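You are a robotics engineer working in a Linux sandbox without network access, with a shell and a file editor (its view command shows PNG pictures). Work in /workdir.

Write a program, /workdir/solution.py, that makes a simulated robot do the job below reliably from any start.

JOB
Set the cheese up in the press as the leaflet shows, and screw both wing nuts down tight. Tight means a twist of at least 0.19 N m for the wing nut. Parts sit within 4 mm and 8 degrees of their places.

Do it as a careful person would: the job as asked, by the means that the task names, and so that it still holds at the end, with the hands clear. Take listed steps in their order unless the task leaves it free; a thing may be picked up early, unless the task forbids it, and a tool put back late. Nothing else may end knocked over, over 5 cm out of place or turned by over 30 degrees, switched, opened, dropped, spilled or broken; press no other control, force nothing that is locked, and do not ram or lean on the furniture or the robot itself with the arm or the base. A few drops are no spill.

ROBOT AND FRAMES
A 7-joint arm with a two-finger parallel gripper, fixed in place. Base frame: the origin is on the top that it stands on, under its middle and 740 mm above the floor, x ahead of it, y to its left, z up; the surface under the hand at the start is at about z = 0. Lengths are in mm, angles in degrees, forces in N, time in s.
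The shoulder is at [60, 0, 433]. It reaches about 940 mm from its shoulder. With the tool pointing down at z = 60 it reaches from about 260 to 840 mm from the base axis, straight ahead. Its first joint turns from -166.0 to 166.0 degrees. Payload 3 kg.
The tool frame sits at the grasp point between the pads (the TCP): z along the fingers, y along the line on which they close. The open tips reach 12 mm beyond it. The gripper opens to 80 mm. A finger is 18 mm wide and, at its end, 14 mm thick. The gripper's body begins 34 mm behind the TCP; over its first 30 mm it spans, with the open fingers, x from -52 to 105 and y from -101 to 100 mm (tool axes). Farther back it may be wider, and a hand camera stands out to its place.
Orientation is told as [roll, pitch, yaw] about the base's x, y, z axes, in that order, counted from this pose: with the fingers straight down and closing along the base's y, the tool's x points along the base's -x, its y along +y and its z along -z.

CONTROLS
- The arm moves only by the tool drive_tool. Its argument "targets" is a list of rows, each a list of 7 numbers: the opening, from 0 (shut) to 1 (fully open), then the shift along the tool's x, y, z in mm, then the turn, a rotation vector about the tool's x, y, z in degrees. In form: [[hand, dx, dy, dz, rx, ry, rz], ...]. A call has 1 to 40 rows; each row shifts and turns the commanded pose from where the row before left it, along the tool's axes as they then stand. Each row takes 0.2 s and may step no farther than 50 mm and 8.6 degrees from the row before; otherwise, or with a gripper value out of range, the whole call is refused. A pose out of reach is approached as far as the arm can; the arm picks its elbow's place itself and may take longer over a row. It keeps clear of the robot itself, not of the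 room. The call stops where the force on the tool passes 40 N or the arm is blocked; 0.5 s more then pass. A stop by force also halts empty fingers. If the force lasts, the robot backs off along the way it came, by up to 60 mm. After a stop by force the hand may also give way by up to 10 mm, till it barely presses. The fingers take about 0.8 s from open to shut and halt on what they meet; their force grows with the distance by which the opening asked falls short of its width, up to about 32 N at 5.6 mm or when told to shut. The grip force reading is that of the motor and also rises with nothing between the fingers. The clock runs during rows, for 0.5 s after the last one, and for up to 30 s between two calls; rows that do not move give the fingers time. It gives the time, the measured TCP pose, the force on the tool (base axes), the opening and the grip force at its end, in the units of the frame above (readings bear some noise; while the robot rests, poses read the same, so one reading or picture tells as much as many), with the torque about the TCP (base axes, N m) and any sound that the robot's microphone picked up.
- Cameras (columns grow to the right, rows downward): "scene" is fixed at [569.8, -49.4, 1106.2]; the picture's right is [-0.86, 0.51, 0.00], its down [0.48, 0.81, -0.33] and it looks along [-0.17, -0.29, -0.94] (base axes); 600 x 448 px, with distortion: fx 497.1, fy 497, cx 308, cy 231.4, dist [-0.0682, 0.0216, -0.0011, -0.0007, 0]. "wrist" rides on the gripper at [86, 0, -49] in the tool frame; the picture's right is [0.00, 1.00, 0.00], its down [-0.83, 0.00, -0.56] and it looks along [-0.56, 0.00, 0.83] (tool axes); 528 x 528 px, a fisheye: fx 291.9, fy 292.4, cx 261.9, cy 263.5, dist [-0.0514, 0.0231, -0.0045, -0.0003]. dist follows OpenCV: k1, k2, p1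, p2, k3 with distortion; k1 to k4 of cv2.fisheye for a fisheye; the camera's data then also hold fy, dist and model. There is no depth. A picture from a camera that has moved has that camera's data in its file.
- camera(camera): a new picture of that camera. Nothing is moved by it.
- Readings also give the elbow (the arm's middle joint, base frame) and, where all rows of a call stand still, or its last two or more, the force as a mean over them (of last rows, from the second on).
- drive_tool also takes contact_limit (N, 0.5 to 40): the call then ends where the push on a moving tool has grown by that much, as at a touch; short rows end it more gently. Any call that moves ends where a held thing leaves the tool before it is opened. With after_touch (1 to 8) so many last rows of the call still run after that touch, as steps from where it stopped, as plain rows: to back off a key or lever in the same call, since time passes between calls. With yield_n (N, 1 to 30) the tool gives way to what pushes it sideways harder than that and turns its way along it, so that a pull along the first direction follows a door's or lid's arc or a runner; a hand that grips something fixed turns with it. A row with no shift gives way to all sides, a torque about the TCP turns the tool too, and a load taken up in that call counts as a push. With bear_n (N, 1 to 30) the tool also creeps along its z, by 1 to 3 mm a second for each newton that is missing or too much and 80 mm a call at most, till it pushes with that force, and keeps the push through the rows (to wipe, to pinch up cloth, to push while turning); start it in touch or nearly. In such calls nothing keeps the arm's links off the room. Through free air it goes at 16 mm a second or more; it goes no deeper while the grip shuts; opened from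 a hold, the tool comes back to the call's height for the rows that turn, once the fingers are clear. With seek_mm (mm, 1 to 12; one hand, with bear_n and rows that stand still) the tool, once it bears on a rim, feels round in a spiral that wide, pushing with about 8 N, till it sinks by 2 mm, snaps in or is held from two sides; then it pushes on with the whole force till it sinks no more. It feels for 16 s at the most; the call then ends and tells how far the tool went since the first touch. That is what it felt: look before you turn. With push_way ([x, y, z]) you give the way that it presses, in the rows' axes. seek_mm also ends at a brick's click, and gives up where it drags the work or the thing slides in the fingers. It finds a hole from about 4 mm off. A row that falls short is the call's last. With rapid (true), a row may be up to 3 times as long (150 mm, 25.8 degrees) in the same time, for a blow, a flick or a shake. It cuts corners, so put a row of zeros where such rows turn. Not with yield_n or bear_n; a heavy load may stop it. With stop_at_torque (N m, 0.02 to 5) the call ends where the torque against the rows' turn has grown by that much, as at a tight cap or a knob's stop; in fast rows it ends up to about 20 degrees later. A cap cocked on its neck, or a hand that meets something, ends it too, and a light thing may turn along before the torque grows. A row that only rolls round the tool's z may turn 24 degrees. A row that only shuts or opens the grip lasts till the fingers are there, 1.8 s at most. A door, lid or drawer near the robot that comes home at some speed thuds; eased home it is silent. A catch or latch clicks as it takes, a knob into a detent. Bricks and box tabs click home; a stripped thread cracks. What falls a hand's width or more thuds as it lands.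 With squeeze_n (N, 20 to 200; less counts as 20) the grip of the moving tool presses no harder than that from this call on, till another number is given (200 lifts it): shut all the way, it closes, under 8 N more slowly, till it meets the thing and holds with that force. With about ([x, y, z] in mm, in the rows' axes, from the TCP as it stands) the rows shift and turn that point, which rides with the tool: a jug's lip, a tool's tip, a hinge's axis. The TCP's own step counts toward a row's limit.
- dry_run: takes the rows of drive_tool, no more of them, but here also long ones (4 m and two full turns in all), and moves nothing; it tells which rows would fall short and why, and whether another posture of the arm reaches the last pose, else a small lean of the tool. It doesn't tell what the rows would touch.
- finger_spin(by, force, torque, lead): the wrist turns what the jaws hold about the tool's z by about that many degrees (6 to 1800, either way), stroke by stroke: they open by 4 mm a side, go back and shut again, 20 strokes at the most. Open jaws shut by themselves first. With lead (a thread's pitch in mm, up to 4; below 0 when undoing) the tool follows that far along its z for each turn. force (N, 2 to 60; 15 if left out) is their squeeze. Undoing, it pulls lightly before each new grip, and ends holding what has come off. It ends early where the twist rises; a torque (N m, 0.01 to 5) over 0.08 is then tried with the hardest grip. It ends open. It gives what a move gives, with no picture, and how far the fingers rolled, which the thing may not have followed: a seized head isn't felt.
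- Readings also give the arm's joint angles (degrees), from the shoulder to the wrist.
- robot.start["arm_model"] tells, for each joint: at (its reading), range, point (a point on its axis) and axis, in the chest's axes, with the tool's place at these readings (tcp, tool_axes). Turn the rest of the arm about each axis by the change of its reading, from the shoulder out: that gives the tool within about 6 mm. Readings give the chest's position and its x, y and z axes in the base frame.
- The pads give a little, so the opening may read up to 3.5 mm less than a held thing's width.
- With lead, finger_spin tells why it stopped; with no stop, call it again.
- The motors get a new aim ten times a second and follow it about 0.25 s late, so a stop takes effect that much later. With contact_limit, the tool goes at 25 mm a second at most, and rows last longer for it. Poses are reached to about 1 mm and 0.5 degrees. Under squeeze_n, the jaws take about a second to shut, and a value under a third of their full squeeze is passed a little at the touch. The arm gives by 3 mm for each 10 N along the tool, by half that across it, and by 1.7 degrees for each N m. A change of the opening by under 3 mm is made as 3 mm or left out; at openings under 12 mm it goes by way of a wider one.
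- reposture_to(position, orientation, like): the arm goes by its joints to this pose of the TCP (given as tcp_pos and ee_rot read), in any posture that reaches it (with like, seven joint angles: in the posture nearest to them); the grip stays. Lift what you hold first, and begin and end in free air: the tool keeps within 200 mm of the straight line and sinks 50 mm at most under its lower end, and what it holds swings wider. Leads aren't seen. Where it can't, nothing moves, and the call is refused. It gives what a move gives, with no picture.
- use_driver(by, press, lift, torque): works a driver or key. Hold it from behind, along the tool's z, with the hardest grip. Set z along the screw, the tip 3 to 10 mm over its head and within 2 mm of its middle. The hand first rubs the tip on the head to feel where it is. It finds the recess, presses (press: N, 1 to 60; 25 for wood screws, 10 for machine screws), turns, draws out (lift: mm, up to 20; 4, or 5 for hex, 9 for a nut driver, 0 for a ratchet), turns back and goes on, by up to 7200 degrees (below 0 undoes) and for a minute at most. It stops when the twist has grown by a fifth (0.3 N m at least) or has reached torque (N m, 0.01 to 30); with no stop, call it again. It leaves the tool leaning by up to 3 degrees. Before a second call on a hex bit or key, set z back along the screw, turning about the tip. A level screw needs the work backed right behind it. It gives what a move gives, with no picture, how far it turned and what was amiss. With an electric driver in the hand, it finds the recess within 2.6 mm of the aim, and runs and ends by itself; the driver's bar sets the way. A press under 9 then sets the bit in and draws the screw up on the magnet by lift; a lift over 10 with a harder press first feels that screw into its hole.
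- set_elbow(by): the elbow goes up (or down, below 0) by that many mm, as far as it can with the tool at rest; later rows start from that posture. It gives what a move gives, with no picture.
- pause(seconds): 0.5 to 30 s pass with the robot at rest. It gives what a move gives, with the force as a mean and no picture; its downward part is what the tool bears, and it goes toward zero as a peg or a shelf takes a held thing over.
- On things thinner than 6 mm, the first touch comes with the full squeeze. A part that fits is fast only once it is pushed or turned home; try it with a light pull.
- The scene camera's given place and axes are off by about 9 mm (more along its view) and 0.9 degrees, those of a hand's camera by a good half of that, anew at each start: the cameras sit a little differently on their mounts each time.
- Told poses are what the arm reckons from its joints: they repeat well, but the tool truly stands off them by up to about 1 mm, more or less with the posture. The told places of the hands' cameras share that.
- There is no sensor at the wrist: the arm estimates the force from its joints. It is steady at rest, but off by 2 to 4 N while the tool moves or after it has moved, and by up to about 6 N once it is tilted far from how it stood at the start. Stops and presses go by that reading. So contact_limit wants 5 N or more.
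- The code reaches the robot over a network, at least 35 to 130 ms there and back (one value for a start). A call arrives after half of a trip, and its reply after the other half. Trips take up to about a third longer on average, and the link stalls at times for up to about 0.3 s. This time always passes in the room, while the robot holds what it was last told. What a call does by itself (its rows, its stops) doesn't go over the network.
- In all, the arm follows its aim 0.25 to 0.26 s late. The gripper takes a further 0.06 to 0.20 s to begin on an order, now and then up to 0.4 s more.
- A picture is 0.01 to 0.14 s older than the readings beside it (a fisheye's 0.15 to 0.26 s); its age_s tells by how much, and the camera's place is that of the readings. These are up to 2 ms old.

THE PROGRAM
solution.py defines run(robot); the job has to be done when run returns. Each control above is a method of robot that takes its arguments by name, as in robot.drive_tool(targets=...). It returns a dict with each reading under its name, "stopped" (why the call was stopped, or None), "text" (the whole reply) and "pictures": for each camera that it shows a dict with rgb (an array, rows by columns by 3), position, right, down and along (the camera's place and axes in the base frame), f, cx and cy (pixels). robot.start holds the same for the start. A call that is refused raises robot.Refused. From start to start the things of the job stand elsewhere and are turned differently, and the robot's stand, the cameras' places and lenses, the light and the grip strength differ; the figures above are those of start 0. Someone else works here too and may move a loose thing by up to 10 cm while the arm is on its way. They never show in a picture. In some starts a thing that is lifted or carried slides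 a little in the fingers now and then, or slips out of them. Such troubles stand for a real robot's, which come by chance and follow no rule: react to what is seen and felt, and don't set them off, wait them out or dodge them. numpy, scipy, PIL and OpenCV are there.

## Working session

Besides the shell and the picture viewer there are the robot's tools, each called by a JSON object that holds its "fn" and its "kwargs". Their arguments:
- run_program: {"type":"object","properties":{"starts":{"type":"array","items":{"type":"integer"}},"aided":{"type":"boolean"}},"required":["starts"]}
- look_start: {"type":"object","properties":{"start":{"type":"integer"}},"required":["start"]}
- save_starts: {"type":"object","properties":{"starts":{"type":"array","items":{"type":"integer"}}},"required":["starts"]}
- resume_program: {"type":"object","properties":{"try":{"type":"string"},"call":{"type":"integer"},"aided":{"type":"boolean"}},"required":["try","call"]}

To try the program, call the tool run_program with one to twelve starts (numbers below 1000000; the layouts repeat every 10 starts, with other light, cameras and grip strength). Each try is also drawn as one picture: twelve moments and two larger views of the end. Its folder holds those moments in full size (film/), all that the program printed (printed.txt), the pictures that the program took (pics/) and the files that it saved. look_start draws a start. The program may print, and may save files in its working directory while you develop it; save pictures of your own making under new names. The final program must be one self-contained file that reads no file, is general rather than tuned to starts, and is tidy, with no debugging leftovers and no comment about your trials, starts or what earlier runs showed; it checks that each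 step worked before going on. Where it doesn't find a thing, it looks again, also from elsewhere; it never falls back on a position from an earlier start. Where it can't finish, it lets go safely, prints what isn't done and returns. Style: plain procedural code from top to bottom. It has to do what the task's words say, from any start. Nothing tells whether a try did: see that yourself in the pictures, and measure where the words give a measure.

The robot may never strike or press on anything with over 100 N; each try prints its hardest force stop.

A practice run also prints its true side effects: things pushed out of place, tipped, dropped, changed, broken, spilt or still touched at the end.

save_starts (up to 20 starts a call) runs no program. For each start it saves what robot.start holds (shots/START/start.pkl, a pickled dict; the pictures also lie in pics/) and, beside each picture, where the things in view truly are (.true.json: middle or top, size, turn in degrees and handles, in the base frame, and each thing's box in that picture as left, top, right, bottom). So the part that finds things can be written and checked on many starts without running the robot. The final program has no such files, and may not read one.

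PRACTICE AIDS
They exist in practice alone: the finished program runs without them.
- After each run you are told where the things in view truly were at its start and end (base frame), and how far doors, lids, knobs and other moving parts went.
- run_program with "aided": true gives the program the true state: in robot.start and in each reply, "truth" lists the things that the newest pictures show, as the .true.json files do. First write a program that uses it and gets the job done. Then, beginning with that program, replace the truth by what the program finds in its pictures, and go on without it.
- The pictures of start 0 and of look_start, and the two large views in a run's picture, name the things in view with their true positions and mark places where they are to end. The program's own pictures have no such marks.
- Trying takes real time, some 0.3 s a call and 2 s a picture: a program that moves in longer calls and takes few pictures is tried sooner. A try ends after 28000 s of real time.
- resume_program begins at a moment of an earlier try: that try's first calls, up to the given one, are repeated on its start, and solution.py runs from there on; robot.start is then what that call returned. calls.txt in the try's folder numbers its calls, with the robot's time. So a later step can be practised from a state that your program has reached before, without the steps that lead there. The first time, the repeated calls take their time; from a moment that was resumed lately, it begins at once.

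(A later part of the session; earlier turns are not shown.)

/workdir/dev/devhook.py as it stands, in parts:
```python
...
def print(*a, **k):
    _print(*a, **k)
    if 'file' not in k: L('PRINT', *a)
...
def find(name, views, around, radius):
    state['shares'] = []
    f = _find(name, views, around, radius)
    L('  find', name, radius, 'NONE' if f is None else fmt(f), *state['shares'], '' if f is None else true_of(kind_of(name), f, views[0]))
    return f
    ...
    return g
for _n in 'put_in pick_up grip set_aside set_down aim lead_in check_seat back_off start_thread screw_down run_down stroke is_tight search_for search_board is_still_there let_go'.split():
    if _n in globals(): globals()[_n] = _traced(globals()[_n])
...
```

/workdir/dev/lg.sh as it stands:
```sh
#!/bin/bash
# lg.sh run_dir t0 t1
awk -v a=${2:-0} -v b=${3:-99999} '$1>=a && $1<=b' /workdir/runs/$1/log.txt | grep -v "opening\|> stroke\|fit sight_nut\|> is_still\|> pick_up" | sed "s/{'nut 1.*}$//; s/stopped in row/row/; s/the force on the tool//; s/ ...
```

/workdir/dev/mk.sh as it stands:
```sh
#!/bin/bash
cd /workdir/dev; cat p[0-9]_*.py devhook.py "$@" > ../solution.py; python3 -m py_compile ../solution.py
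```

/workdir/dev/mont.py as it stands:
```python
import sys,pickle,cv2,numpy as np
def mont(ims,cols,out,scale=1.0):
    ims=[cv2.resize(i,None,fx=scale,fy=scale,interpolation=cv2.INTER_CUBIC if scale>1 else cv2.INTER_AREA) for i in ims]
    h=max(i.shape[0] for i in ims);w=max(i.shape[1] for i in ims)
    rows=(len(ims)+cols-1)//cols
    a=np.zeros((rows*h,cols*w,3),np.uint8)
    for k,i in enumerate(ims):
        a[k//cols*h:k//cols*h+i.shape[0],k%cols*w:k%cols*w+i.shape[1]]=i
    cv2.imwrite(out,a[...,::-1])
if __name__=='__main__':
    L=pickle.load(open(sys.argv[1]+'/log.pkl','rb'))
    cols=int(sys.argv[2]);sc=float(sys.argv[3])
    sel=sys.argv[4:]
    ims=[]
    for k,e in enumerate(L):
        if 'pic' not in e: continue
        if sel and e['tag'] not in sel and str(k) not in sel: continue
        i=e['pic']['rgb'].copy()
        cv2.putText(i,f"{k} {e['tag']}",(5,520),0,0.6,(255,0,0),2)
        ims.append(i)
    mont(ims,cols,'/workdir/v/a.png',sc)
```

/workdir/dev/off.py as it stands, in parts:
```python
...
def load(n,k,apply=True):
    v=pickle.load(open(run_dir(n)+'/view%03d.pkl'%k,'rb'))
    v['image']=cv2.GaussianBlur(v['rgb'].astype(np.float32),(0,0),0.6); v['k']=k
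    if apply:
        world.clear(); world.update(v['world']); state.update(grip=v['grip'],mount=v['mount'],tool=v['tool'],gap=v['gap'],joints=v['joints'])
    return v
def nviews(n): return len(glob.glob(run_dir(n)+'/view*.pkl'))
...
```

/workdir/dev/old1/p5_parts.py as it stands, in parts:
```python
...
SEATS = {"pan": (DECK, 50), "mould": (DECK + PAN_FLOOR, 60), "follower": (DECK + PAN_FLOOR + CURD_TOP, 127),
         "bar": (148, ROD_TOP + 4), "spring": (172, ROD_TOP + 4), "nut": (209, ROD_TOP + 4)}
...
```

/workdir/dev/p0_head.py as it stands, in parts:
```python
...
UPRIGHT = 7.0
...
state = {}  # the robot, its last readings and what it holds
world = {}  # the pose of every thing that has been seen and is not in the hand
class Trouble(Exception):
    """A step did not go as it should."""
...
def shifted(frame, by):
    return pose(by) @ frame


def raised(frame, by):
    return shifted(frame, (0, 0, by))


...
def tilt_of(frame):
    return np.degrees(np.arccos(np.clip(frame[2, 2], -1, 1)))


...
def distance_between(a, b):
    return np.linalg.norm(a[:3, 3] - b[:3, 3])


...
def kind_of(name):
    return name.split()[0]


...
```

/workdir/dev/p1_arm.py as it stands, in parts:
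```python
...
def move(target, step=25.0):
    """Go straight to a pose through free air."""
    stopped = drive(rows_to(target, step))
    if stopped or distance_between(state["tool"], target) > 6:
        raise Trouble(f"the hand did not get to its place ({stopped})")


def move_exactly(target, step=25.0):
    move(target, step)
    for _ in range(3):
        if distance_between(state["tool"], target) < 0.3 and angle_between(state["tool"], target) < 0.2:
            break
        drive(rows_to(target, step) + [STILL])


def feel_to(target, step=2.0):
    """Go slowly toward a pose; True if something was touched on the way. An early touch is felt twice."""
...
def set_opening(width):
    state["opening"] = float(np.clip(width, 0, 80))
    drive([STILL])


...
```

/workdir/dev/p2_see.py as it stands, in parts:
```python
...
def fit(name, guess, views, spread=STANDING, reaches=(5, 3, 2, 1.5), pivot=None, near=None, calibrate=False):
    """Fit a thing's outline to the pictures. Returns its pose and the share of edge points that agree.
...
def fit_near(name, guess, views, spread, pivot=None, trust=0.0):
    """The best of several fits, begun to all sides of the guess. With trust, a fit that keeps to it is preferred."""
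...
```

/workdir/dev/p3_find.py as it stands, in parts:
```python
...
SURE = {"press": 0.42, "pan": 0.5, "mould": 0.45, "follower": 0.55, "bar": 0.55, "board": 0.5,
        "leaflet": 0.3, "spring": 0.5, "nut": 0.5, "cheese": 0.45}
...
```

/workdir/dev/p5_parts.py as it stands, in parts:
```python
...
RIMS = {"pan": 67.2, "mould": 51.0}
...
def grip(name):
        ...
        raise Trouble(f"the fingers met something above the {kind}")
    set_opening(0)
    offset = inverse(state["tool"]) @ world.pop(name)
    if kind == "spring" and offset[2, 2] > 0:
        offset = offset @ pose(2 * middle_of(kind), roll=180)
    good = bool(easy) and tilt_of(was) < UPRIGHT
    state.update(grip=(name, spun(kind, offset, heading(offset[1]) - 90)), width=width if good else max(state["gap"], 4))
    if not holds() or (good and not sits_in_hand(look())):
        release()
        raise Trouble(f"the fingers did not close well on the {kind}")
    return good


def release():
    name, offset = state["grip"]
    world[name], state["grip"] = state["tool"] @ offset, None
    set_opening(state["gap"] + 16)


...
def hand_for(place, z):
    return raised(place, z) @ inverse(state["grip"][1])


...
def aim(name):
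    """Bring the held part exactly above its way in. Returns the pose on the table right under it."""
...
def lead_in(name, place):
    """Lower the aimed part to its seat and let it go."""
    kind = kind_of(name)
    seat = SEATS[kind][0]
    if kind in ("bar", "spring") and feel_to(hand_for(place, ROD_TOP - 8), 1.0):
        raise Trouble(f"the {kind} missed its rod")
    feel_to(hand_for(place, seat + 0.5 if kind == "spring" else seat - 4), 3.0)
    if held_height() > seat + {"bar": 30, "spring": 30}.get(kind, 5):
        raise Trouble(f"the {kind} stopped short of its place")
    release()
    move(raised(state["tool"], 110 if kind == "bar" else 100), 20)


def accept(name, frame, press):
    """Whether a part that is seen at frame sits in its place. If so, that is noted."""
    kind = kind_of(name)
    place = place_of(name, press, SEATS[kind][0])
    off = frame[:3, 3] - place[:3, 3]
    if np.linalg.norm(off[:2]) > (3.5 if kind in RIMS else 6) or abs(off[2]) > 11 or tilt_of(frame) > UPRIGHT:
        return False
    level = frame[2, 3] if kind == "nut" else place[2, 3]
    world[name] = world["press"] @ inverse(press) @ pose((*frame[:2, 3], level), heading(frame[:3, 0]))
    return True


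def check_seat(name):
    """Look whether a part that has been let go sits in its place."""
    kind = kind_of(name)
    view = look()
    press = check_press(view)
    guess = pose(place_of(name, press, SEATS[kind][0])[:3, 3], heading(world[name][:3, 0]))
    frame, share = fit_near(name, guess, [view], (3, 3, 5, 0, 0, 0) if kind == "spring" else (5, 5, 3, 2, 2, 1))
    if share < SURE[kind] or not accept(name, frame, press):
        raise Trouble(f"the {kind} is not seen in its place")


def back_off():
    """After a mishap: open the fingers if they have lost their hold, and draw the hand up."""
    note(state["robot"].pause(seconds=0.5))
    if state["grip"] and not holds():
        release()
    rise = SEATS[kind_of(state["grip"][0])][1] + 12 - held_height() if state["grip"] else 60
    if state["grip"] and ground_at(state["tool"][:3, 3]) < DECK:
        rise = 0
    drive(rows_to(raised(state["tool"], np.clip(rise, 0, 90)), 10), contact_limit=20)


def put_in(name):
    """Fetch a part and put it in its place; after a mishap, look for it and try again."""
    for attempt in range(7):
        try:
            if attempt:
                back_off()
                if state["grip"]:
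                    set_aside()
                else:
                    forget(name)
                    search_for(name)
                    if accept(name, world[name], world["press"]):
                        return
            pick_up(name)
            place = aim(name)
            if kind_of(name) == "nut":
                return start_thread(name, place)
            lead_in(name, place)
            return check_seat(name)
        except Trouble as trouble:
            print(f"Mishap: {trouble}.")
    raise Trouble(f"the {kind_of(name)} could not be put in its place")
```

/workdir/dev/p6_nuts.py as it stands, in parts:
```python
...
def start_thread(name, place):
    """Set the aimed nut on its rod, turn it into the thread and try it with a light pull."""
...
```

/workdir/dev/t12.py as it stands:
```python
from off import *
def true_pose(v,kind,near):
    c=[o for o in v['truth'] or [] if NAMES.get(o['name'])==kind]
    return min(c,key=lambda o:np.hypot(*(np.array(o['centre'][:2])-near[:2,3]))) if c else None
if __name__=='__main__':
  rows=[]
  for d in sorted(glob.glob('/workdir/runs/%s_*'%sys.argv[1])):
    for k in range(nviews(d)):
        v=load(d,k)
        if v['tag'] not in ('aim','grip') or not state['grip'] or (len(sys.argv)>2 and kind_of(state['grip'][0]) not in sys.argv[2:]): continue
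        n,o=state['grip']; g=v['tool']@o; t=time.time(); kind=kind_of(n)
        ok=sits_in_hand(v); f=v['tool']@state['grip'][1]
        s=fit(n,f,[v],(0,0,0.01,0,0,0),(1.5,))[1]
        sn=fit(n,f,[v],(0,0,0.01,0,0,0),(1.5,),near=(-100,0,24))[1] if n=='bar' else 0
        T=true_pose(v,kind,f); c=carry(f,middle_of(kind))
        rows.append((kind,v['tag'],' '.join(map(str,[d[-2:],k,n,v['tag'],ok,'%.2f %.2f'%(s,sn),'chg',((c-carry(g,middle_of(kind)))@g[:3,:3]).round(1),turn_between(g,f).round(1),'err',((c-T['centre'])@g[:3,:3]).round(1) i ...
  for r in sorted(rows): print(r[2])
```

```bash
cd /workdir/dev; python3 - <<'E'
def sub(f,a,b):
    s=open(f).read(); assert s.count(a)==1,(f,a,s.count(a)); open(f,'w').write(s.replace(a,b))
sub('p5_parts.py','''    """Lower the aimed part to its seat and let it go."""
''','''    """Lower the aimed part to its seat and let it go. Returns where the hand let go."""
''')
sub('p5_parts.py','''    release()
    move(raised(state["tool"], 110 if kind == "bar" else 100), 20)
''','''    release()
    hand = state["tool"]
    move(raised(hand, 110 if kind == "bar" else 100), 20)
    return hand
''')
sub('p5_parts.py','''    if np.linalg.norm(off[:2]) > (3.5 if kind in RIMS else 6) or abs(off[2]) > 11 or tilt_of(frame) > UPRIGHT:
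''','''    if np.linalg.norm(off[:2]) > 7 or abs(off[2]) > 11 or tilt_of(frame) > UPRIGHT:
''')
sub('p5_parts.py','''    frame, share = fit_near(name, guess, [view], (3, 3, 5, 0, 0, 0) if kind == "spring" else (5, 5, 3, 2, 2, 1))
    if share < SURE[kind] or not accept(name, frame, press):
        raise Trouble(f"the {kind} is not seen in its place")
''','''    spread = (5, 5, 1, 0, 0, 0) if kind in RIMS else (3, 3, 5, 0, 0, 0) if kind == "spring" else (5, 5, 3, 2, 2, 1)
    frame, share = fit_near(name, guess, [view], spread)
    if share < SURE[kind] or not accept(name, frame, press):
        raise Trouble(f"the {kind} is not seen in its place")


def set_in(name, place):
    """Set the aimed part in. The pan and the mould have play: they are taken again and shifted if off their middle."""
    held, aimed = state["grip"], place
    for allowed in (1.8, 2.2, 2.8):
        if not state["grip"]:
            if feel_to(hand, 5) and distance_between(state["tool"], hand) > 5:
                raise Trouble(f"the fingers met something above the {name}")
            set_opening(0)
            del world[name]
            state["grip"] = held
            move(raised(hand, 6), 2)
            move_exactly(hand_for(aimed, SEATS[name][0] + 6), 2)
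        hand = lead_in(name, aimed)
        check_seat(name)
        off = (world[name] - place)[:3, 3] * (1, 1, 0)
        if name not in RIMS or np.linalg.norm(off) < allowed:
            return
        aimed = shifted(aimed, -off)
    raise Trouble(f"the {name} does not come to its middle")
''')
sub('p5_parts.py','''                    if accept(name, world[name], world["press"]):
''','''                    if name not in RIMS and accept(name, world[name], world["press"]):
''')
sub('p5_parts.py','''            place = aim(name)
            if kind_of(name) == "nut":
                return start_thread(name, place)
            lead_in(name, place)
            return check_seat(name)
''','''            place = aim(name)
            return start_thread(name, place) if kind_of(name) == "nut" else set_in(name, place)
''')
E
cat > t26.py <<'E'
from off import *
from t12 import true_pose
from multiprocessing import Pool
def one(d):
    out=[]
    V=[v for v in (load(d,k) for k in range(min(8,nviews(d)))) if v['tag']=='circle_press'][:4]
    if len(V)<4: return [d+' no views']
    later=load(d,7); W=dict(world)
    if 'press' not in W: return [d+' no press']
    world.clear(); world.update(stand=W['stand'],press=W['press']); state['grip']=None
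    for n in ('mould','follower','pan'):
        f=find(n,V,world['press'][:3,3],600)
        if f is None: out.append(f'{d[-11:]} {n} NONE'); continue
        s=fit(n,f,V,(0,0,.01,0,0,0),(1.5,))[1]; world[n]=f
        if n!='follower': out.append(f'{d[-11:]} {n} share {s:.2f} change {(f-W[n])[:2,3] if n in W else None}')
    for k in range(8,min(20,nviews(d))):
        v=load(d,k)
        if v['tag']=='is_still_there':
            n=min(('pan','mould'),key=lambda n:np.linalg.norm((world[n]-v['tool'])[:2,3]) if n in world else 1e9)
            if n not in world or np.linalg.norm((world[n]-v['tool'])[:2,3])>80: continue
            f=find(n,[v],world[n][:3,3],140)
            if f is None: out.append(f'{d[-11:]}   close {n} NONE'); continue
            T=true_pose(v,n,f)
            out.append(f"{d[-11:]}   close {n} {fit(n,f,[v],(0,0,.01,0,0,0),(1.5,))[1]:.2f} {(f-world[n])[:2,3]} err {f[:2,3]-T['centre'][:2] if T else ''}")
    return out
with Pool(8) as p:
    for o in p.map(one,sorted(glob.glob('/workdir/runs/02[023]_*'))): print(' | '.join([o[0]]+[x[12:] for x in o[1:]]))
E
nproc; time OMP_NUM_THREADS=1 python3 t26.py
```

```text
2
020_start21 mould share 0.83 change [-0.35 -0.08] | pan share 0.76 change [-0.72 -0.32]
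020_start22 mould share 0.80 change [-0.32 -0.46] | pan share 0.73 change [241.56   1.54]
020_start23 mould share 0.81 change [-0.52  0.03] | pan share 0.81 change [ 135.58 -237.65]
020_start24 mould share 0.64 change [-0.79 -0.24] | pan share 0.74 change None
020_start25 mould share 0.63 change [-0.49 -0.81] | pan share 0.70 change [220.7  -19.74]
020_start26 mould share 0.70 change [-0.37 -0.68] | pan share 0.72 change None
022_start40 mould share 0.61 change [-0.37 -0.06] | pan share 0.66 change [-0.58  0.4 ] |   close pan 0.79 [-2.73 -2.11] err [0.1  0.39] |   close mould 0.79 [-1.49 -3.7 ] err [ 0.96 -0.84]
022_start41 mould share 0.78 change [-0.42 -0.18] | pan share 0.73 change [-0.36  0.52] |   close pan 0.86 [-2.12  2.29] err [-1.24 -0.73] |   close mould 0.82 [-1.82  0.8 ] err [-0.18 -0.7 ]
022_start42 mould share 0.66 change [-0.48 -0.51] | pan share 0.72 change [-0.44 -0.09] |   close pan 0.90 [-1.13 -1.08] err [-0.97 -0.46] |   close mould 0.85 [-0.49 -1.75] err [-0.19 -0.3 ]
023_start53 mould share 0.63 change [-0.08  0.13] | pan share 0.82 change [-0.47  0.67] |   close pan 0.90 [-3.29 -0.79] err  |   close pan 0.68 [-1.5  -0.59] err  |   close mould 0.83 [-1.16 -0.88] err 
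023_start54 mould share 0.62 change [-0.57 -0.27] | pan share 0.72 change [-0.36  0.24] |   close pan 0.85 [-0.35  1.37] err  |   close mould 0.86 [-2.46  0.05] err  |   close mould 0.81 [0.17 0.29] err 
023_start55 mould share 0.79 change [-0.3 -0.5] | pan share 0.73 change [-0.69 -0.05] |   close pan 0.88 [-1.87 -1.18] err  |   close mould 0.85 [ 0.55 -0.9 ] err 
023_start56 mould share 0.80 change [-0.28 -0.4 ] | pan share 0.76 change [-0.73  0.03] |   close pan 0.82 [-0.53 -1.7 ] err  |   close mould 0.85 [ 0.22 -1.36] err 
023_start57 mould share 0.78 change [-0.26 -0.35] | pan share 0.76 change [-0.72  0.16] |   close pan 0.87 [-2.46 -1.12] err  |   close mould 0.82 [-0.05 -1.01] err 
023_start58 mould share 0.58 change [-0.13  0.05] | pan share 0.67 change [-0.82  0.49] |   close pan NONE
023_start59 mould share 0.77 change [-0.37 -0.21] | pan share 0.72 change [-0.24 -0.17] |   close pan 0.83 [-0.58  2.33] err  |   close mould 0.89 [-2.45  0.28] err 
023_start60 mould share 0.72 change [-0.48  0.1 ] | pan share 0.74 change [-0.51  0.2 ] |   close pan 0.89 [-1.82  0.52] err  |   close mould 0.82 [-1.18 -0.63] err 
real	1m6.208s
user	1m56.664s
sys	0m9.123s
```

```bash
cd /workdir/dev; python3 - <<'E'
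s=open('p5_parts.py').read()
a=s.index('def set_in'); b=s.index('def back_off')
s=s[:a]+'''def take_again(hand, held):
    """Go back to where the hand let a part go, grip it as it was held and lift it a little."""
    if feel_to(hand, 5) and distance_between(state["tool"], hand) > 5:
        raise Trouble(f"the fingers met something above the {held[0]}")
    set_opening(0)
    del world[held[0]]
    state["grip"] = held
    move(raised(hand, 6), 2)


def set_in(name, place):
    """Set the aimed part in. The pan and the mould have play: if they come to stand off their middle, shift them."""
    held, aimed = state["grip"], place
    for allowed in (1.8, 2.2, 2.8):
        hand = lead_in(name, aimed)
        check_seat(name)
        off = (world[name] - place)[:3, 3] * (1, 1, 0)
        if name not in RIMS or np.linalg.norm(off) < allowed:
            return
        take_again(hand, held)
        aimed = shifted(aimed, -off)
        move_exactly(hand_for(aimed, SEATS[name][0] + 6), 2)
    raise Trouble(f"the {name} does not come to its middle")


'''+s[b:]
open('p5_parts.py','w').write(s)
E
sed -i "s/'put_in pick_up grip/'put_in take_again pick_up grip/" devhook.py; ./mk.sh empty.py; cat empty.py; awk 'length>120{print FILENAME": "FNR": "length}' p[0-9]_*.py
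```

```text
p5_parts.py: 133: 121
```

{"fn": "run_program", "kwargs": {"starts": [61,62,63,64,65,66,67,68,69,70]}}

```text
start 61: the program ran to its end; ended at 816 s after 489 calls; force stops 0; side effects: none; picture: runs/024_start61/film.png
truly, at the start (base frame, mm): press base middle [353.0, -415.0, 110.0], turned 137.0 degrees; whey pan middle [513.0, -597.0, 10.0], turned 135.0 degrees; cheese mould middle [574.0, -359.0, 43.0], turned 140.0 degrees; wooden follower middle [700.0, -544.0, 30.0], turned 156.0 degrees; press bar middle [95.0, -241.0, 12.0], turned 144.0 degrees; press spring middle [304.0, -162.0, 28.0], turned 149.0 degrees; press spring middle [235.0, -121.0, 28.0], turned 149.0 degrees; wing nut middle [342.0, -109.0, 24.0], turned 149.0 degrees; wing nut middle [264.0, -63.0, 24.0], turned 149.0 degrees; peg board middle [285.0, -116.0, 10.0], turned 149.0 degrees
truly, at the end (base frame, mm): press base middle [352.0, -415.0, 110.0], turned 137.0 degrees; whey pan middle [352.0, -413.0, 42.0], turned 137.0 degrees; cheese mould middle [351.0, -413.0, 78.0], turned 141.0 degrees; wooden follower middle [352.0, -414.0, 118.0], turned 158.0 degrees; press bar middle [352.0, -415.0, 160.0], turned -43.0 degrees; press spring middle [425.0, -482.0, 190.0], turned 77.0 degrees; press spring middle [279.0, -345.0, 190.0], turned 91.0 degrees; wing nut middle [425.0, -483.0, 223.0], turned -67.0 degrees; leaflet middle [338.0, -716.0, 133.0], turned 129.0 degrees
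The cheese is set up in the press and both wing nuts are tight.

start 62: the program ran to its end; ended at 962 s after 594 calls; force stops 0; side effects: none; picture: runs/024_start62/film.png
truly, at the start (base frame, mm): press base middle [547.0, -70.0, 110.0], turned 170.0 degrees; whey pan middle [787.0, -68.0, 10.0], turned 180.0 degrees; cheese mould middle [709.0, 156.0, 43.0], turned 174.0 degrees; wooden follower middle [905.0, 133.0, 30.0], turned -159.0 degrees; press bar middle [224.0, -162.0, 12.0], turned 169.0 degrees; press spring middle [330.0, 64.0, 28.0], turned -163.0 degrees; press spring middle [253.0, 41.0, 28.0], turned -163.0 degrees; wing nut middle [316.0, 128.0, 24.0], turned -163.0 degrees; wing nut middle [229.0, 102.0, 24.0], turned -163.0 degrees; peg board middle [283.0, 82.0, 10.0], turned -163.0 degrees
truly, at the end (base frame, mm): press base middle [546.0, -70.0, 110.0], turned 170.0 degrees; whey pan middle [547.0, -68.0, 42.0], turned 161.0 degrees; cheese mould middle [546.0, -70.0, 78.0], turned -114.0 degrees; wooden follower middle [548.0, -70.0, 118.0], turned 117.0 degrees; press bar middle [546.0, -69.0, 160.0], turned -10.0 degrees; press spring middle [644.0, -87.0, 190.0], turned 112.0 degrees; press spring middle [447.0, -53.0, 190.0], turned -158.0 degrees; wing nut middle [645.0, -87.0, 223.0], turned -24.0 degrees; wing nut middle [448.0, -53.0, 223.0], turned -23.0 degrees; leaflet middle [930.0, -281.0, 133.0], turned 171.0 degrees
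Mishap: the fingers met something above the pan.
Mishap: the arm was stopped on its way (the held thing left the tool; the commanded pose is now the measured one).
Mishap: the arm was stopped on its way (the held thing left the tool; the commanded pose is now the measured one).
The cheese is set up in the press and both wing nuts are tight.

start 63: the program ran to its end; ended at 718 s after 391 calls; force stops 0; side effects: none; picture: runs/024_start63/film.png
truly, at the start (base frame, mm): press base middle [431.0, -332.0, 110.0], turned 131.0 degrees; whey pan middle [568.0, -568.0, 10.0], turned 154.0 degrees; cheese mould middle [666.0, -304.0, 43.0], turned 132.0 degrees; wooden follower middle [739.0, -449.0, 30.0], turned 139.0 degrees; press bar middle [172.0, -186.0, 12.0], turned 108.0 degrees; press spring middle [340.0, -95.0, 28.0], turned 146.0 degrees; press spring middle [274.0, -50.0, 28.0], turned 146.0 degrees; wing nut middle [380.0, -44.0, 24.0], turned 146.0 degrees; wing nut middle [306.0, 7.0, 24.0], turned 146.0 degrees; peg board middle [324.0, -47.0, 10.0], turned 146.0 degrees
truly, at the end (base frame, mm): press base middle [434.0, -328.0, 110.0], turned 128.0 degrees; whey pan middle [435.0, -327.0, 42.0], turned 147.0 degrees; cheese mould middle [436.0, -327.0, 78.0], turned 142.0 degrees; wooden follower middle [436.0, -326.0, 118.0], turned 117.0 degrees; press bar middle [610.0, -333.0, 12.0], turned 131.0 degrees; press spring middle [340.0, -95.0, 28.0], turned 146.0 degrees; press spring middle [274.0, -50.0, 28.0], turned 146.0 degrees; wing nut middle [306.0, 7.0, 24.0], turned 146.0 degrees; peg board middle [324.0, -47.0, 10.0], turned 146.0 degrees
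Mishap: the press is not seen.
Mishap: the press is not seen.
Mishap: the bar missed its rod.
Mishap: the bar missed its rod.
Mishap: the press is not seen.
Mishap: the press is not seen.
Mishap: the press is not seen.
Stopped: the bar could not be put in its place. Not done: the bar over the rods; the first spring on its rod; the second spring on its rod; the first wing nut on its rod; the second wing nut on its rod; one wing nut tight; the other wing nut tight.

start 64: the program crashed; ended at 1601 s after 676 calls; force stops 0; side effects: none; picture: runs/024_start64/film.png
truly, at the start (base frame, mm): press base middle [347.0, -440.0, 110.0], turned 126.0 degrees; whey pan middle [524.0, -646.0, 10.0], turned 122.0 degrees; cheese mould middle [594.0, -377.0, 43.0], turned 127.0 degrees; wooden follower middle [700.0, -557.0, 30.0], turned 119.0 degrees; press bar middle [90.0, -274.0, 12.0], turned 145.0 degrees; press spring middle [285.0, -176.0, 28.0], turned 153.0 degrees; press spring middle [214.0, -139.0, 28.0], turned 153.0 degrees; wing nut middle [319.0, -120.0, 24.0], turned 153.0 degrees; wing nut middle [239.0, -79.0, 24.0], turned 153.0 degrees; peg board middle [263.0, -131.0, 10.0], turned 153.0 degrees
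truly, at the end (base frame, mm): press base middle [347.0, -440.0, 110.0], turned 126.0 degrees; whey pan middle [349.0, -438.0, 42.0], turned 67.0 degrees; cheese mould middle [349.0, -439.0, 78.0], turned 168.0 degrees; wooden follower middle [349.0, -441.0, 118.0], turned 171.0 degrees; press bar middle [348.0, -441.0, 160.0], turned -53.0 degrees; press spring middle [288.0, -360.0, 190.0], turned 130.0 degrees; press spring middle [407.0, -520.0, 190.0], turned 98.0 degrees; wing nut middle [327.0, -158.0, 24.0], turned -179.0 degrees; wing nut middle [185.0, -212.0, 18.0], turned -178.0 degrees; peg board middle [282.0, -194.0, 10.0], turned -180.0 degrees
Mishap: the nut slipped out of the fingers.
Mishap: the nut was not found.
Mishap: the nut was not found.
Mishap: the nut was not found.
time limit

start 65: the program ran to its end; ended at 1152 s after 689 calls; force stops 0; side effects: none; picture: runs/024_start65/film.png
truly, at the start (base frame, mm): press base middle [563.0, -152.0, 110.0], turned -178.0 degrees; whey pan middle [784.0, -169.0, 10.0], turned 177.0 degrees; cheese mould middle [670.0, 44.0, 43.0], turned -177.0 degrees; wooden follower middle [876.0, 12.0, 30.0], turned 170.0 degrees; press bar middle [219.0, -184.0, 12.0], turned -175.0 degrees; press spring middle [359.0, -9.0, 28.0], turned -165.0 degrees; press spring middle [282.0, -30.0, 28.0], turned -165.0 degrees; wing nut middle [347.0, 55.0, 24.0], turned -165.0 degrees; wing nut middle [260.0, 32.0, 24.0], turned -165.0 degrees; small farm cheese middle [150.0, -460.0, 22.0], turned 180.0 degrees
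truly, at the end (base frame, mm): press base middle [563.0, -152.0, 110.0], turned -177.0 degrees; whey pan middle [562.0, -151.0, 42.0], turned -167.0 degrees; cheese mould middle [561.0, -152.0, 78.0], turned -174.0 degrees; wooden follower middle [563.0, -151.0, 118.0], turned 173.0 degrees; press bar middle [562.0, -153.0, 160.0], turned 3.0 degrees; press spring middle [463.0, -157.0, 190.0], turned -149.0 degrees; press spring middle [662.0, -148.0, 190.0], turned -164.0 degrees; wing nut middle [463.0, -157.0, 223.0], turned -36.0 degrees; wing nut middle [663.0, -148.0, 223.0], turned 151.0 degrees; leaflet middle [805.0, -447.0, 133.0], turned -179.0 degrees
Mishap: the mould slipped out of the fingers.
Mishap: the mould slipped out of the fingers.
Mishap: the mould slipped out of the fingers.
Mishap: the fingers did not close well on the mould.
Mishap: the hand did not get to its place (stopped in row 1: the held thing left the tool; the commanded pose is now the measured one).
Mishap: the nut slipped out of the fingers.
Mishap: the nut slipped out of the fingers.
Mishap: the nut slipped out of the fingers.
The cheese is set up in the press and both wing nuts are tight.

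start 66: the program ran to its end; ended at 1053 s after 657 calls; force stops 0; side effects: none; picture: runs/024_start66/film.png
truly, at the start (base frame, mm): press base middle [547.0, -128.0, 110.0], turned -174.0 degrees; whey pan middle [817.0, -141.0, 10.0], turned -145.0 degrees; cheese mould middle [665.0, 85.0, 43.0], turned -151.0 degrees; wooden follower middle [850.0, 38.0, 30.0], turned 161.0 degrees; press bar middle [216.0, -175.0, 12.0], turned 162.0 degrees; press spring middle [366.0, 69.0, 28.0], turned -176.0 degrees; press spring middle [287.0, 63.0, 28.0], turned -176.0 degrees; wing nut middle [367.0, 134.0, 24.0], turned -176.0 degrees; wing nut middle [277.0, 127.0, 24.0], turned -176.0 degrees; peg board middle [324.0, 96.0, 10.0], turned -176.0 degrees
truly, at the end (base frame, mm): press base middle [548.0, -130.0, 110.0], turned -175.0 degrees; whey pan middle [546.0, -130.0, 42.0], turned -168.0 degrees; cheese mould middle [548.0, -132.0, 78.0], turned -175.0 degrees; wooden follower middle [549.0, -132.0, 118.0], turned 137.0 degrees; press bar middle [548.0, -131.0, 160.0], turned 5.0 degrees; press spring middle [448.0, -141.0, 190.0], turned -140.0 degrees; press spring middle [647.0, -121.0, 190.0], turned -123.0 degrees; wing nut middle [647.0, -121.0, 223.0], turned -28.0 degrees; wing nut middle [448.0, -139.0, 223.0], turned 142.0 degrees; leaflet middle [719.0, -402.0, 133.0], turned 180.0 degrees
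Mishap: the spring missed its rod.
Mishap: the press has been moved.
Mishap: the spring missed its rod.
Mishap: the fingers did not close well on the nut.
Mishap: the press has been moved.
The cheese is set up in the press and both wing nuts are tight.

start 67: the program ran to its end; ended at 738 s after 454 calls; force stops 0; side effects: none; picture: runs/024_start67/film.png
truly, at the start (base frame, mm): press base middle [541.0, -78.0, 110.0], turned -178.0 degrees; whey pan middle [813.0, -90.0, 10.0], turned 159.0 degrees; cheese mould middle [683.0, 132.0, 43.0], turned -170.0 degrees; wooden follower middle [899.0, 144.0, 30.0], turned 180.0 degrees; press bar middle [249.0, -173.0, 12.0], turned -177.0 degrees; press spring middle [387.0, 94.0, 28.0], turned -180.0 degrees; press spring middle [307.0, 94.0, 28.0], turned -180.0 degrees; wing nut middle [392.0, 159.0, 24.0], turned -180.0 degrees; wing nut middle [302.0, 159.0, 24.0], turned -180.0 degrees; peg board middle [347.0, 124.0, 10.0], turned -180.0 degrees
truly, at the end (base frame, mm): press base middle [540.0, -78.0, 110.0], turned -178.0 degrees; whey pan middle [540.0, -77.0, 42.0], turned 159.0 degrees; cheese mould middle [538.0, -77.0, 78.0], turned -168.0 degrees; wooden follower middle [540.0, -77.0, 118.0], turned -163.0 degrees; press bar middle [541.0, -77.0, 160.0], turned 2.0 degrees; press spring middle [641.0, -74.0, 190.0], turned 123.0 degrees; press spring middle [440.0, -80.0, 190.0], turned 78.0 degrees; wing nut middle [440.0, -81.0, 223.0], turned -28.0 degrees; wing nut middle [640.0, -74.0, 223.0], turned -23.0 degrees; leaflet middle [815.0, -314.0, 133.0], turned -179.0 degrees
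The cheese is set up in the press and both wing nuts are tight.

start 68: the program ran to its end; ended at 978 s after 602 calls; force stops 0; side effects: none; picture: runs/024_start68/film.png
truly, at the start (base frame, mm): press base middle [568.0, 49.0, 110.0], turned 178.0 degrees; whey pan middle [805.0, 27.0, 10.0], turned -172.0 degrees; cheese mould middle [695.0, 235.0, 43.0], turned 159.0 degrees; wooden follower middle [888.0, 230.0, 30.0], turned -168.0 degrees; press bar middle [246.0, -97.0, 12.0], turned 170.0 degrees; press spring middle [328.0, 147.0, 28.0], turned -157.0 degrees; press spring middle [255.0, 116.0, 28.0], turned -157.0 degrees; wing nut middle [307.0, 209.0, 24.0], turned -157.0 degrees; wing nut middle [224.0, 173.0, 24.0], turned -157.0 degrees; peg board middle [280.0, 159.0, 10.0], turned -157.0 degrees
truly, at the end (base frame, mm): press base middle [601.0, 56.0, 110.0], turned 173.0 degrees; whey pan middle [602.0, 56.0, 42.0], turned -163.0 degrees; cheese mould middle [602.0, 57.0, 78.0], turned 167.0 degrees; wooden follower middle [603.0, 57.0, 118.0], turned 139.0 degrees; press bar middle [600.0, 56.0, 160.0], turned -7.0 degrees; press spring middle [502.0, 67.0, 190.0], turned -131.0 degrees; press spring middle [699.0, 45.0, 190.0], turned -146.0 degrees; wing nut middle [502.0, 68.0, 223.0], turned -7.0 degrees; wing nut middle [700.0, 44.0, 223.0], turned -10.0 degrees; leaflet middle [879.0, -196.0, 133.0], turned -173.0 degrees
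Mishap: the press has been moved.
Mishap: the fingers did not close well on the nut.
The cheese is set up in the press and both wing nuts are tight.

start 69: the program ran to its end; ended at 1273 s after 736 calls; force stops 0; side effects: none; picture: runs/024_start69/film.png
truly, at the start (base frame, mm): press base middle [541.0, -59.0, 110.0], turned -178.0 degrees; whey pan middle [761.0, -46.0, 10.0], turned 177.0 degrees; cheese mould middle [714.0, 143.0, 43.0], turned 172.0 degrees; wooden follower middle [908.0, -30.0, 30.0], turned 170.0 degrees; press bar middle [228.0, -166.0, 12.0], turned 170.0 degrees; press spring middle [341.0, 23.0, 28.0], turned -170.0 degrees; press spring middle [262.0, 9.0, 28.0], turned -170.0 degrees; wing nut middle [335.0, 88.0, 24.0], turned -170.0 degrees; wing nut middle [246.0, 72.0, 24.0], turned -170.0 degrees; peg board middle [296.0, 46.0, 10.0], turned -170.0 degrees; leaflet middle [745.0, -271.0, 133.0], turned -177.0 degrees
truly, at the end (base frame, mm): press base middle [568.0, -90.0, 110.0], turned -167.0 degrees; whey pan middle [569.0, -90.0, 42.0], turned -51.0 degrees; cheese mould middle [568.0, -91.0, 78.0], turned -161.0 degrees; wooden follower middle [568.0, -92.0, 118.0], turned 123.0 degrees; press bar middle [568.0, -89.0, 160.0], turned 13.0 degrees; press spring middle [471.0, -112.0, 190.0], turned -143.0 degrees; press spring middle [665.0, -66.0, 190.0], turned 62.0 degrees; wing nut middle [471.0, -113.0, 223.0], turned -29.0 degrees; wing nut middle [665.0, -68.0, 223.0], turned 160.0 degrees; leaflet middle [747.0, -274.0, 133.0], turned -177.0 degrees
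Mishap: the bar slipped out of the fingers.
Mishap: the arm was stopped on its way (the held thing left the tool; the commanded pose is now the measured one).
Mishap: the arm cannot swing there (it found no way there; nothing moved).
Mishap: the arm was stopped on its way (the held thing left the tool; the commanded pose is now the measured one).
Mishap: the press has been moved.
Mishap: the spring slipped out of the fingers.
Mishap: the nut slipped out of the fingers.
The cheese is set up in the press and both wing nuts are tight.

start 70: the program ran to its end; ended at 829 s after 502 calls; force stops 0; side effects: none; picture: runs/024_start70/film.png
truly, at the start (base frame, mm): press base middle [350.0, -434.0, 110.0], turned 138.0 degrees; whey pan middle [513.0, -597.0, 10.0], turned 135.0 degrees; cheese mould middle [595.0, -418.0, 43.0], turned 157.0 degrees; wooden follower middle [725.0, -504.0, 30.0], turned 139.0 degrees; press bar middle [54.0, -272.0, 12.0], turned 149.0 degrees; press spring middle [266.0, -186.0, 28.0], turned 127.0 degrees; press spring middle [217.0, -123.0, 28.0], turned 127.0 degrees; wing nut middle [320.0, -151.0, 24.0], turned 127.0 degrees; wing nut middle [266.0, -79.0, 24.0], turned 127.0 degrees; peg board middle [265.0, -136.0, 10.0], turned 127.0 degrees
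truly, at the end (base frame, mm): press base middle [349.0, -434.0, 110.0], turned 138.0 degrees; whey pan middle [350.0, -434.0, 42.0], turned 147.0 degrees; cheese mould middle [350.0, -434.0, 78.0], turned 159.0 degrees; wooden follower middle [350.0, -434.0, 118.0], turned 127.0 degrees; press bar middle [349.0, -433.0, 160.0], turned 138.0 degrees; press spring middle [424.0, -501.0, 190.0], turned 41.0 degrees; press spring middle [275.0, -366.0, 190.0], turned 160.0 degrees; wing nut middle [275.0, -367.0, 223.0], turned -75.0 degrees; wing nut middle [424.0, -501.0, 223.0], turned -69.0 degrees; leaflet middle [327.0, -760.0, 133.0], turned 129.0 degrees
The cheese is set up in the press and both wing nuts are tight.
```

```bash
cd /workdir/dev; ./lg.sh 024_start63 0 330 190 | grep -v "travelled\|drive feel_to" | head -120
```

```text
 0.0 find press 700 NONE 
 0.0 find press 700 p=[ 428.5 -328.2 0. ] rpy=[ 0. 0. 130.6] 0.81 
 8.6 look 0 find_press p=[ 428.4 -328.1 340.4] rpy=[ 0.2 -0.1 -41.8] gap 80.0
 8.6 find press 400 p=[ 434. -333.6 0. ] rpy=[ 0. 0. 131.5] 0.67 0.37 0.29 
 11.4 look 1 circle_press p=[ 475.6 -317.4 319.8] rpy=[ 0.2 -0.1 -41.8] gap 80.0
 15.4 look 2 circle_press p=[ 463.8 -360.2 300.3] rpy=[ -0.1 -0.1 -126.7] gap 80.0
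 22.4 look 3 circle_press p=[ 417. -292.4 289.9] rpy=[-0.1 -0.1 48.3] gap 80.0
 25.4 swing off [ -44.4 -6.1 -0. 149.5 0. 36.6 -172.6] [ -37.2 -6.2 -7.3 149.5 -1.1 36.7 -172. ]
 26.6 look 4 circle_press p=[ 368.2 -301.8 290. ] rpy=[ -0.1 -0.1 128.3] gap 80.0
 26.6 fit find_press press p=[ 431.2 -331.6 0. ] rpy=[ 0. 0. -48.7] 0.87 change p=[-3.3 -0.7 0. ] rpy=[ 0. 0. -0.1] 
 26.6 find mould 600 p=[ 666.2 -301.8 0. ] rpy=[0. 0. 0.] 0.81 0.22 0.29 0.3 0.25 
 26.6 find follower 600 p=[ 740.6 -447.2 0. ] rpy=[0. 0. 0.] 0.84 0.18 0.29 
 26.6 find pan 600 p=[ 569.5 -567.5 0. ] rpy=[0. 0. 0.] 0.33 0.71 0.27 
 26.6 find bar 600 p=[ 170. -186.8 0. ] rpy=[ 0. 0. 108.6] 0.96 0.6 0.66 
 26.6 find board 600 p=[321.7 -46.7 0. ] rpy=[ 0. 0. 146.] 0.87 
 26.6 find leaflet 600 p=[ 393.2 -729.5 0. ] rpy=[ 0. 0. 134.5] 0.84 0.44 0.52 
 26.6 find cheese 1 400 p=[ -84.9 -291.6 0. ] rpy=[0. 0. 0.] 0.58 0.36 0.4 0.6 0.63 
 26.6 find cheese 2 400 p=[-156.9 -174.8 0. ] rpy=[0. 0. 0.] 0.62 
 26.6 > search_board 
 47.5 look 5 look_round p=[370. -55.4 209.9] rpy=[ -0.1 -0.1 -10.2] gap 80.0
 51.6 look 6 look_round p=[370.2 -55.4 209.7] rpy=[ 0.1 0. 74.9] gap 80.0
 55.8 look 7 look_round p=[370.1 -55.5 209.9] rpy=[ -0.2 0. 159.9] gap 80.0
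 55.8 find board 250 p=[323.2 -47.4 0. ] rpy=[ 0. 0. 145.7] 0.84 
 55.8 find spring 1 90 p=[272.8 -49.7 10. ] rpy=[0. 0. 0.] 0.97 0.93 0.13 0.15 0.15 
 55.8 find spring 2 90 p=[339.4 -94.7 10. ] rpy=[0. 0. 0.] 0.93 0.12 0.15 
 55.8 find nut 1 90 p=[305.2 7.2 10. ] rpy=[ 0. 0. 146.] 0.96 0.86 0.21 0.27 0.21 
 55.8 find nut 2 90 p=[380.1 -43.5 10. ] rpy=[ 0. 0. 145.9] 0.86 0.27 
 55.8 > grip pan 
 68.0 look 8 is_still_there p=[ 616.9 -519.8 106.1] rpy=[ -0.1 -0.1 135.3] gap 80.0
 68.0 find pan 140 p=[ 566.9 -568.2 0. ] rpy=[0. 0. 0.] 0.94 0.16 0.11 0.14 
 76.1 look 9 grip p=[ 614.7 -520.9 16.1] rpy=[ 0.6 0.2 135.4] gap 3.7
 76.1 fit_near sits_in_hand pan p=[ 568. -568.1 0.5] rpy=[ -0. -0.1 135.4] 0.91 change p=[-0.9 -0.9 0.5] rpy=[-0. -0.1 -0. ] 
 79.9 > aim pan 
 89.4 look 10 aim p=[ 481.7 -287.5 77.5] rpy=[ 0.7 0.1 131.1] gap 3.6
 89.4 fit_near sits_in_hand pan p=[ 431.3 -331. 59.2] rpy=[ -2.4 -0.2 131.1] 0.86 change p=[ 0.2 0.2 -2.9] rpy=[-2.5 -0. 0. ] 
 89.4 fit_near sits_in_hand pan p=[ 431.3 -331. 59.2] rpy=[ -2.4 -0.2 131.1] 0.86 change p=[-0. -0. 0.] rpy=[-0. -0. -0.] 
 89.4 fit check_press press p=[ 431.4 -332. 0. ] rpy=[ 0. 0. -48.7] 0.52 change p=[ 0.4 -0.2 0. ] rpy=[ 0. 0. -0.1] 
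 96.7 > lead_in pan 
 101.8 > check_seat pan 
 102.9 look 11 check_seat p=[ 482.4 -287.1 147.6] rpy=[ 3.2 0. 131.2] gap 19.6
 102.9 fit check_press press p=[ 431.5 -332. 0. ] rpy=[ 0. 0. -48.7] 0.89 change p=[ 0.5 -0.1 0. ] rpy=[ 0. 0. -0.] 
 102.9 fit_near check_seat pan p=[ 431.8 -331.5 31.9] rpy=[ 0. 0. 131.2] 0.95 change p=[ 0.1 -0.5 -0.1] rpy=[ 0. 0. -0.] 
 102.9 > grip mould 
 107.6 look 12 is_still_there p=[ 616.4 -315.8 165.6] rpy=[ -0.1 -0.1 104.9] gap 19.6
 107.6 find mould 140 p=[ 665.7 -303.1 0. ] rpy=[0. 0. 0.] 0.85 0.22 0.14 0.21 0.21 
 115.5 look 13 grip p=[ 616.3 -315.9 76.3] rpy=[ 0. 0.3 105.1] gap 4.0
 115.5 fit_near sits_in_hand mould p=[ 664.2 -303.2 0.1] rpy=[ -0.3 -0.4 105.1] 0.72 change p=[0.1 1.5 0.1] rpy=[-0.3 -0.4 -0. ] 
 120.3 > aim mould 
 128.2 look 14 aim p=[ 386.8 -352.5 148.7] rpy=[ 0.3 0.5 116.4] gap 3.8
 128.2 fit_near sits_in_hand mould p=[ 430.1 -330.5 72.5] rpy=[ 0.3 0. 116.4] 0.85 change p=[1. 0.6 0.2] rpy=[ 0.2 0.2 -0. ] 
 128.2 fit check_press press p=[ 430.8 -331.6 0. ] rpy=[ 0. 0. -48.7] 0.69 change p=[-0.2 -0.3 0. ] rpy=[ 0. 0. -0.] 
 133.9 > lead_in mould 
 139.6 > check_seat mould 
 140.8 look 15 check_seat p=[ 388.2 -353.5 212.6] rpy=[ -0.4 0.4 116.4] gap 19.9
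 140.8 fit check_press press p=[ 430.8 -331.6 0. ] rpy=[ 0. 0. -48.6] 0.79 change p=[-0.3 -0.3 0. ] rpy=[0. 0. 0.] 
 140.8 fit_near check_seat mould p=[ 431.8 -331.2 35.7] rpy=[ 0. 0. 116.4] 0.90 change p=[-0.1 -1.1 -0.3] rpy=[ 0. 0. -0.] 
 140.8 > grip follower 
 148.9 look 16 is_still_there p=[ 724. -430.7 135.5] rpy=[ 0. 15.2 134.8] gap 19.9
 148.9 find follower 140 p=[ 738.8 -448.6 0. ] rpy=[0. 0. 0.] 0.9 0.09 0.11 0.11 0.11 
 156.0 > set_aside 
 159.3 > set_down 28.50000000000002 
 166.2 > grip follower 
 169.7 look 17 is_still_there p=[ 708.9 -418.8 138.5] rpy=[ 0.1 0. 104.9] gap 53.3
 169.7 find follower 140 p=[ 709.1 -419.1 0. ] rpy=[0. 0. 0.] 0.86 0.13 0.13 0.09 
 177.9 look 18 grip p=[ 709.7 -419.6 48.5] rpy=[ -0.3 0.1 104.9] gap 37.4
 177.9 fit_near sits_in_hand follower p=[ 709. -418.6 0.5] rpy=[ -0. -0.9 104.9] 0.90 change p=[ 0.5 -0. 0.5] rpy=[-0. -0.9 0. ] 
 181.6 > aim follower 
 191.1 look 19 aim p=[ 431.9 -331.1 187.7] rpy=[-0.6 0.9 86.4] gap 37.4
 191.1 fit_near sits_in_hand follower p=[ 431.9 -330.9 139.7] rpy=[-0.3 -0.1 86.4] 0.77 change p=[-0.3 -0.2 -0.1] rpy=[-0. 0. -0.] 
 191.1 fit check_press press p=[ 431. -331.6 0. ] rpy=[ 0. 0. -48.6] 0.83 change p=[-0.1 -0.2 0. ] rpy=[0. 0. 0.1] 
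 196.9 > lead_in follower 
 203.4 > check_seat follower 
 204.6 look 20 check_seat p=[ 431.2 -330.7 237.1] rpy=[-0.1 0.8 86.4] gap 53.4
 204.6 fit check_press press p=[ 431.1 -331.9 0. ] rpy=[ 0. 0. -48.6] 0.81 change p=[ 0.2 -0.3 0. ] rpy=[0. 0. 0.1] 
 204.6 fit_near check_seat follower p=[ 431.3 -332. 89.1] rpy=[-0. 0.6 86.4] 0.84 change p=[-0.1 -0.2 1.1] rpy=[-0. 0.6 -0. ] 
 204.6 > grip bar 
 218.9 look 21 is_still_there p=[ 182.4 -222.7 109.4] rpy=[ 0.2 0.1 108.5] gap 53.4
 218.9 find bar 140 p=[ 171. -185.9 0. ] rpy=[ 0. 0. 108.4] 0.75 0.5 0.54 0.42 0.55 
 226.0 > set_aside 
 229.8 > set_down 28.0 
 236.3 > grip bar 
 245.1 swing off [-56.4 18. 0. 170.6 -0. -8.6 15.3] [-61.4 18.6 12.3 169.5 27.4 -8.7 -5.4]
 246.2 look 22 is_still_there p=[ 220. -239.9 109.6] rpy=[ -0.1 -0.1 -71.6] gap 57.7
 246.2 find bar 140 p=[ 232.2 -275.6 0. ] rpy=[ 0. 0. 108.6] 0.78 0.54 0.58 0.48 0.48 
 254.0 look 23 grip p=[ 219.9 -239. 19.9] rpy=[ 0.1 0.5 -71.1] gap 41.8
 254.0 fit_near sits_in_hand bar p=[ 232. -274.9 1.9] rpy=[ 0. -0.1 -71.3] 0.76 change p=[-0.5 -0.2 1.9] rpy=[ 0. -0.3 0.1] 
 257.9 > aim bar 
 265.2 look 24 aim p=[ 436.2 -337.5 258. ] rpy=[ 0.1 0.6 -48.4] gap 41.8
 265.2 fit_near sits_in_hand bar p=[ 461.6 -365.2 239.6] rpy=[ 0. 0.2 -48.4] 0.78 change p=[-0.2 0.8 -0.3] rpy=[0. 0.2 0.2] 
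 265.2 fit check_press press p=[ 430.7 -333.2 0. ] rpy=[ 0. 0. -48.9] 0.39 change p=[ 0.8 -1.5 0. ] rpy=[ 0. 0. -0.2] 
 268.5 look 25 check_press p=[ 436.1 -337.3 319.8] rpy=[ 0.1 0.6 -48.4] gap 41.8
 268.5 find press 200 NONE 
 268.5 PRINT Mishap: the press is not seen.
 268.5 > back_off 
 270.8 drive back_off 1 {'contact_limit': 20}: p=[436.1, -337.3, 319.8] rot=[0.1, 0.6, -48.4] F=[1.0, 1.7, -2.7] gap=41.8 q=[-41, 2, -1, 134, 0, 45, 6] 
 270.8 > set_aside 
 277.4 > set_down 329.0630876021515 
 305.5 > grip bar 
 314.9 look 26 is_still_there p=[ 635.3 -362.1 109.3] rpy=[ -0.3 0. 131.3] gap 57.7
 314.9 find bar 140 p=[ 609.6 -334.7 0. ] rpy=[ 0. 0. 131.7] 0.82 0.55 0.56 0.51 0.46 
 323.1 look 27 grip p=[ 635.1 -363.2 18.2] rpy=[ -0.3 0.1 131.8] gap 41.8
 323.1 fit_near sits_in_hand bar p=[ 610.1 -334.9 1.1] rpy=[ -0. 0.1 131.6] 0.76 change p=[-0.4 -0.2 1.2] rpy=[ 0. -0. -0.1] 
 327.0 > aim bar 
```

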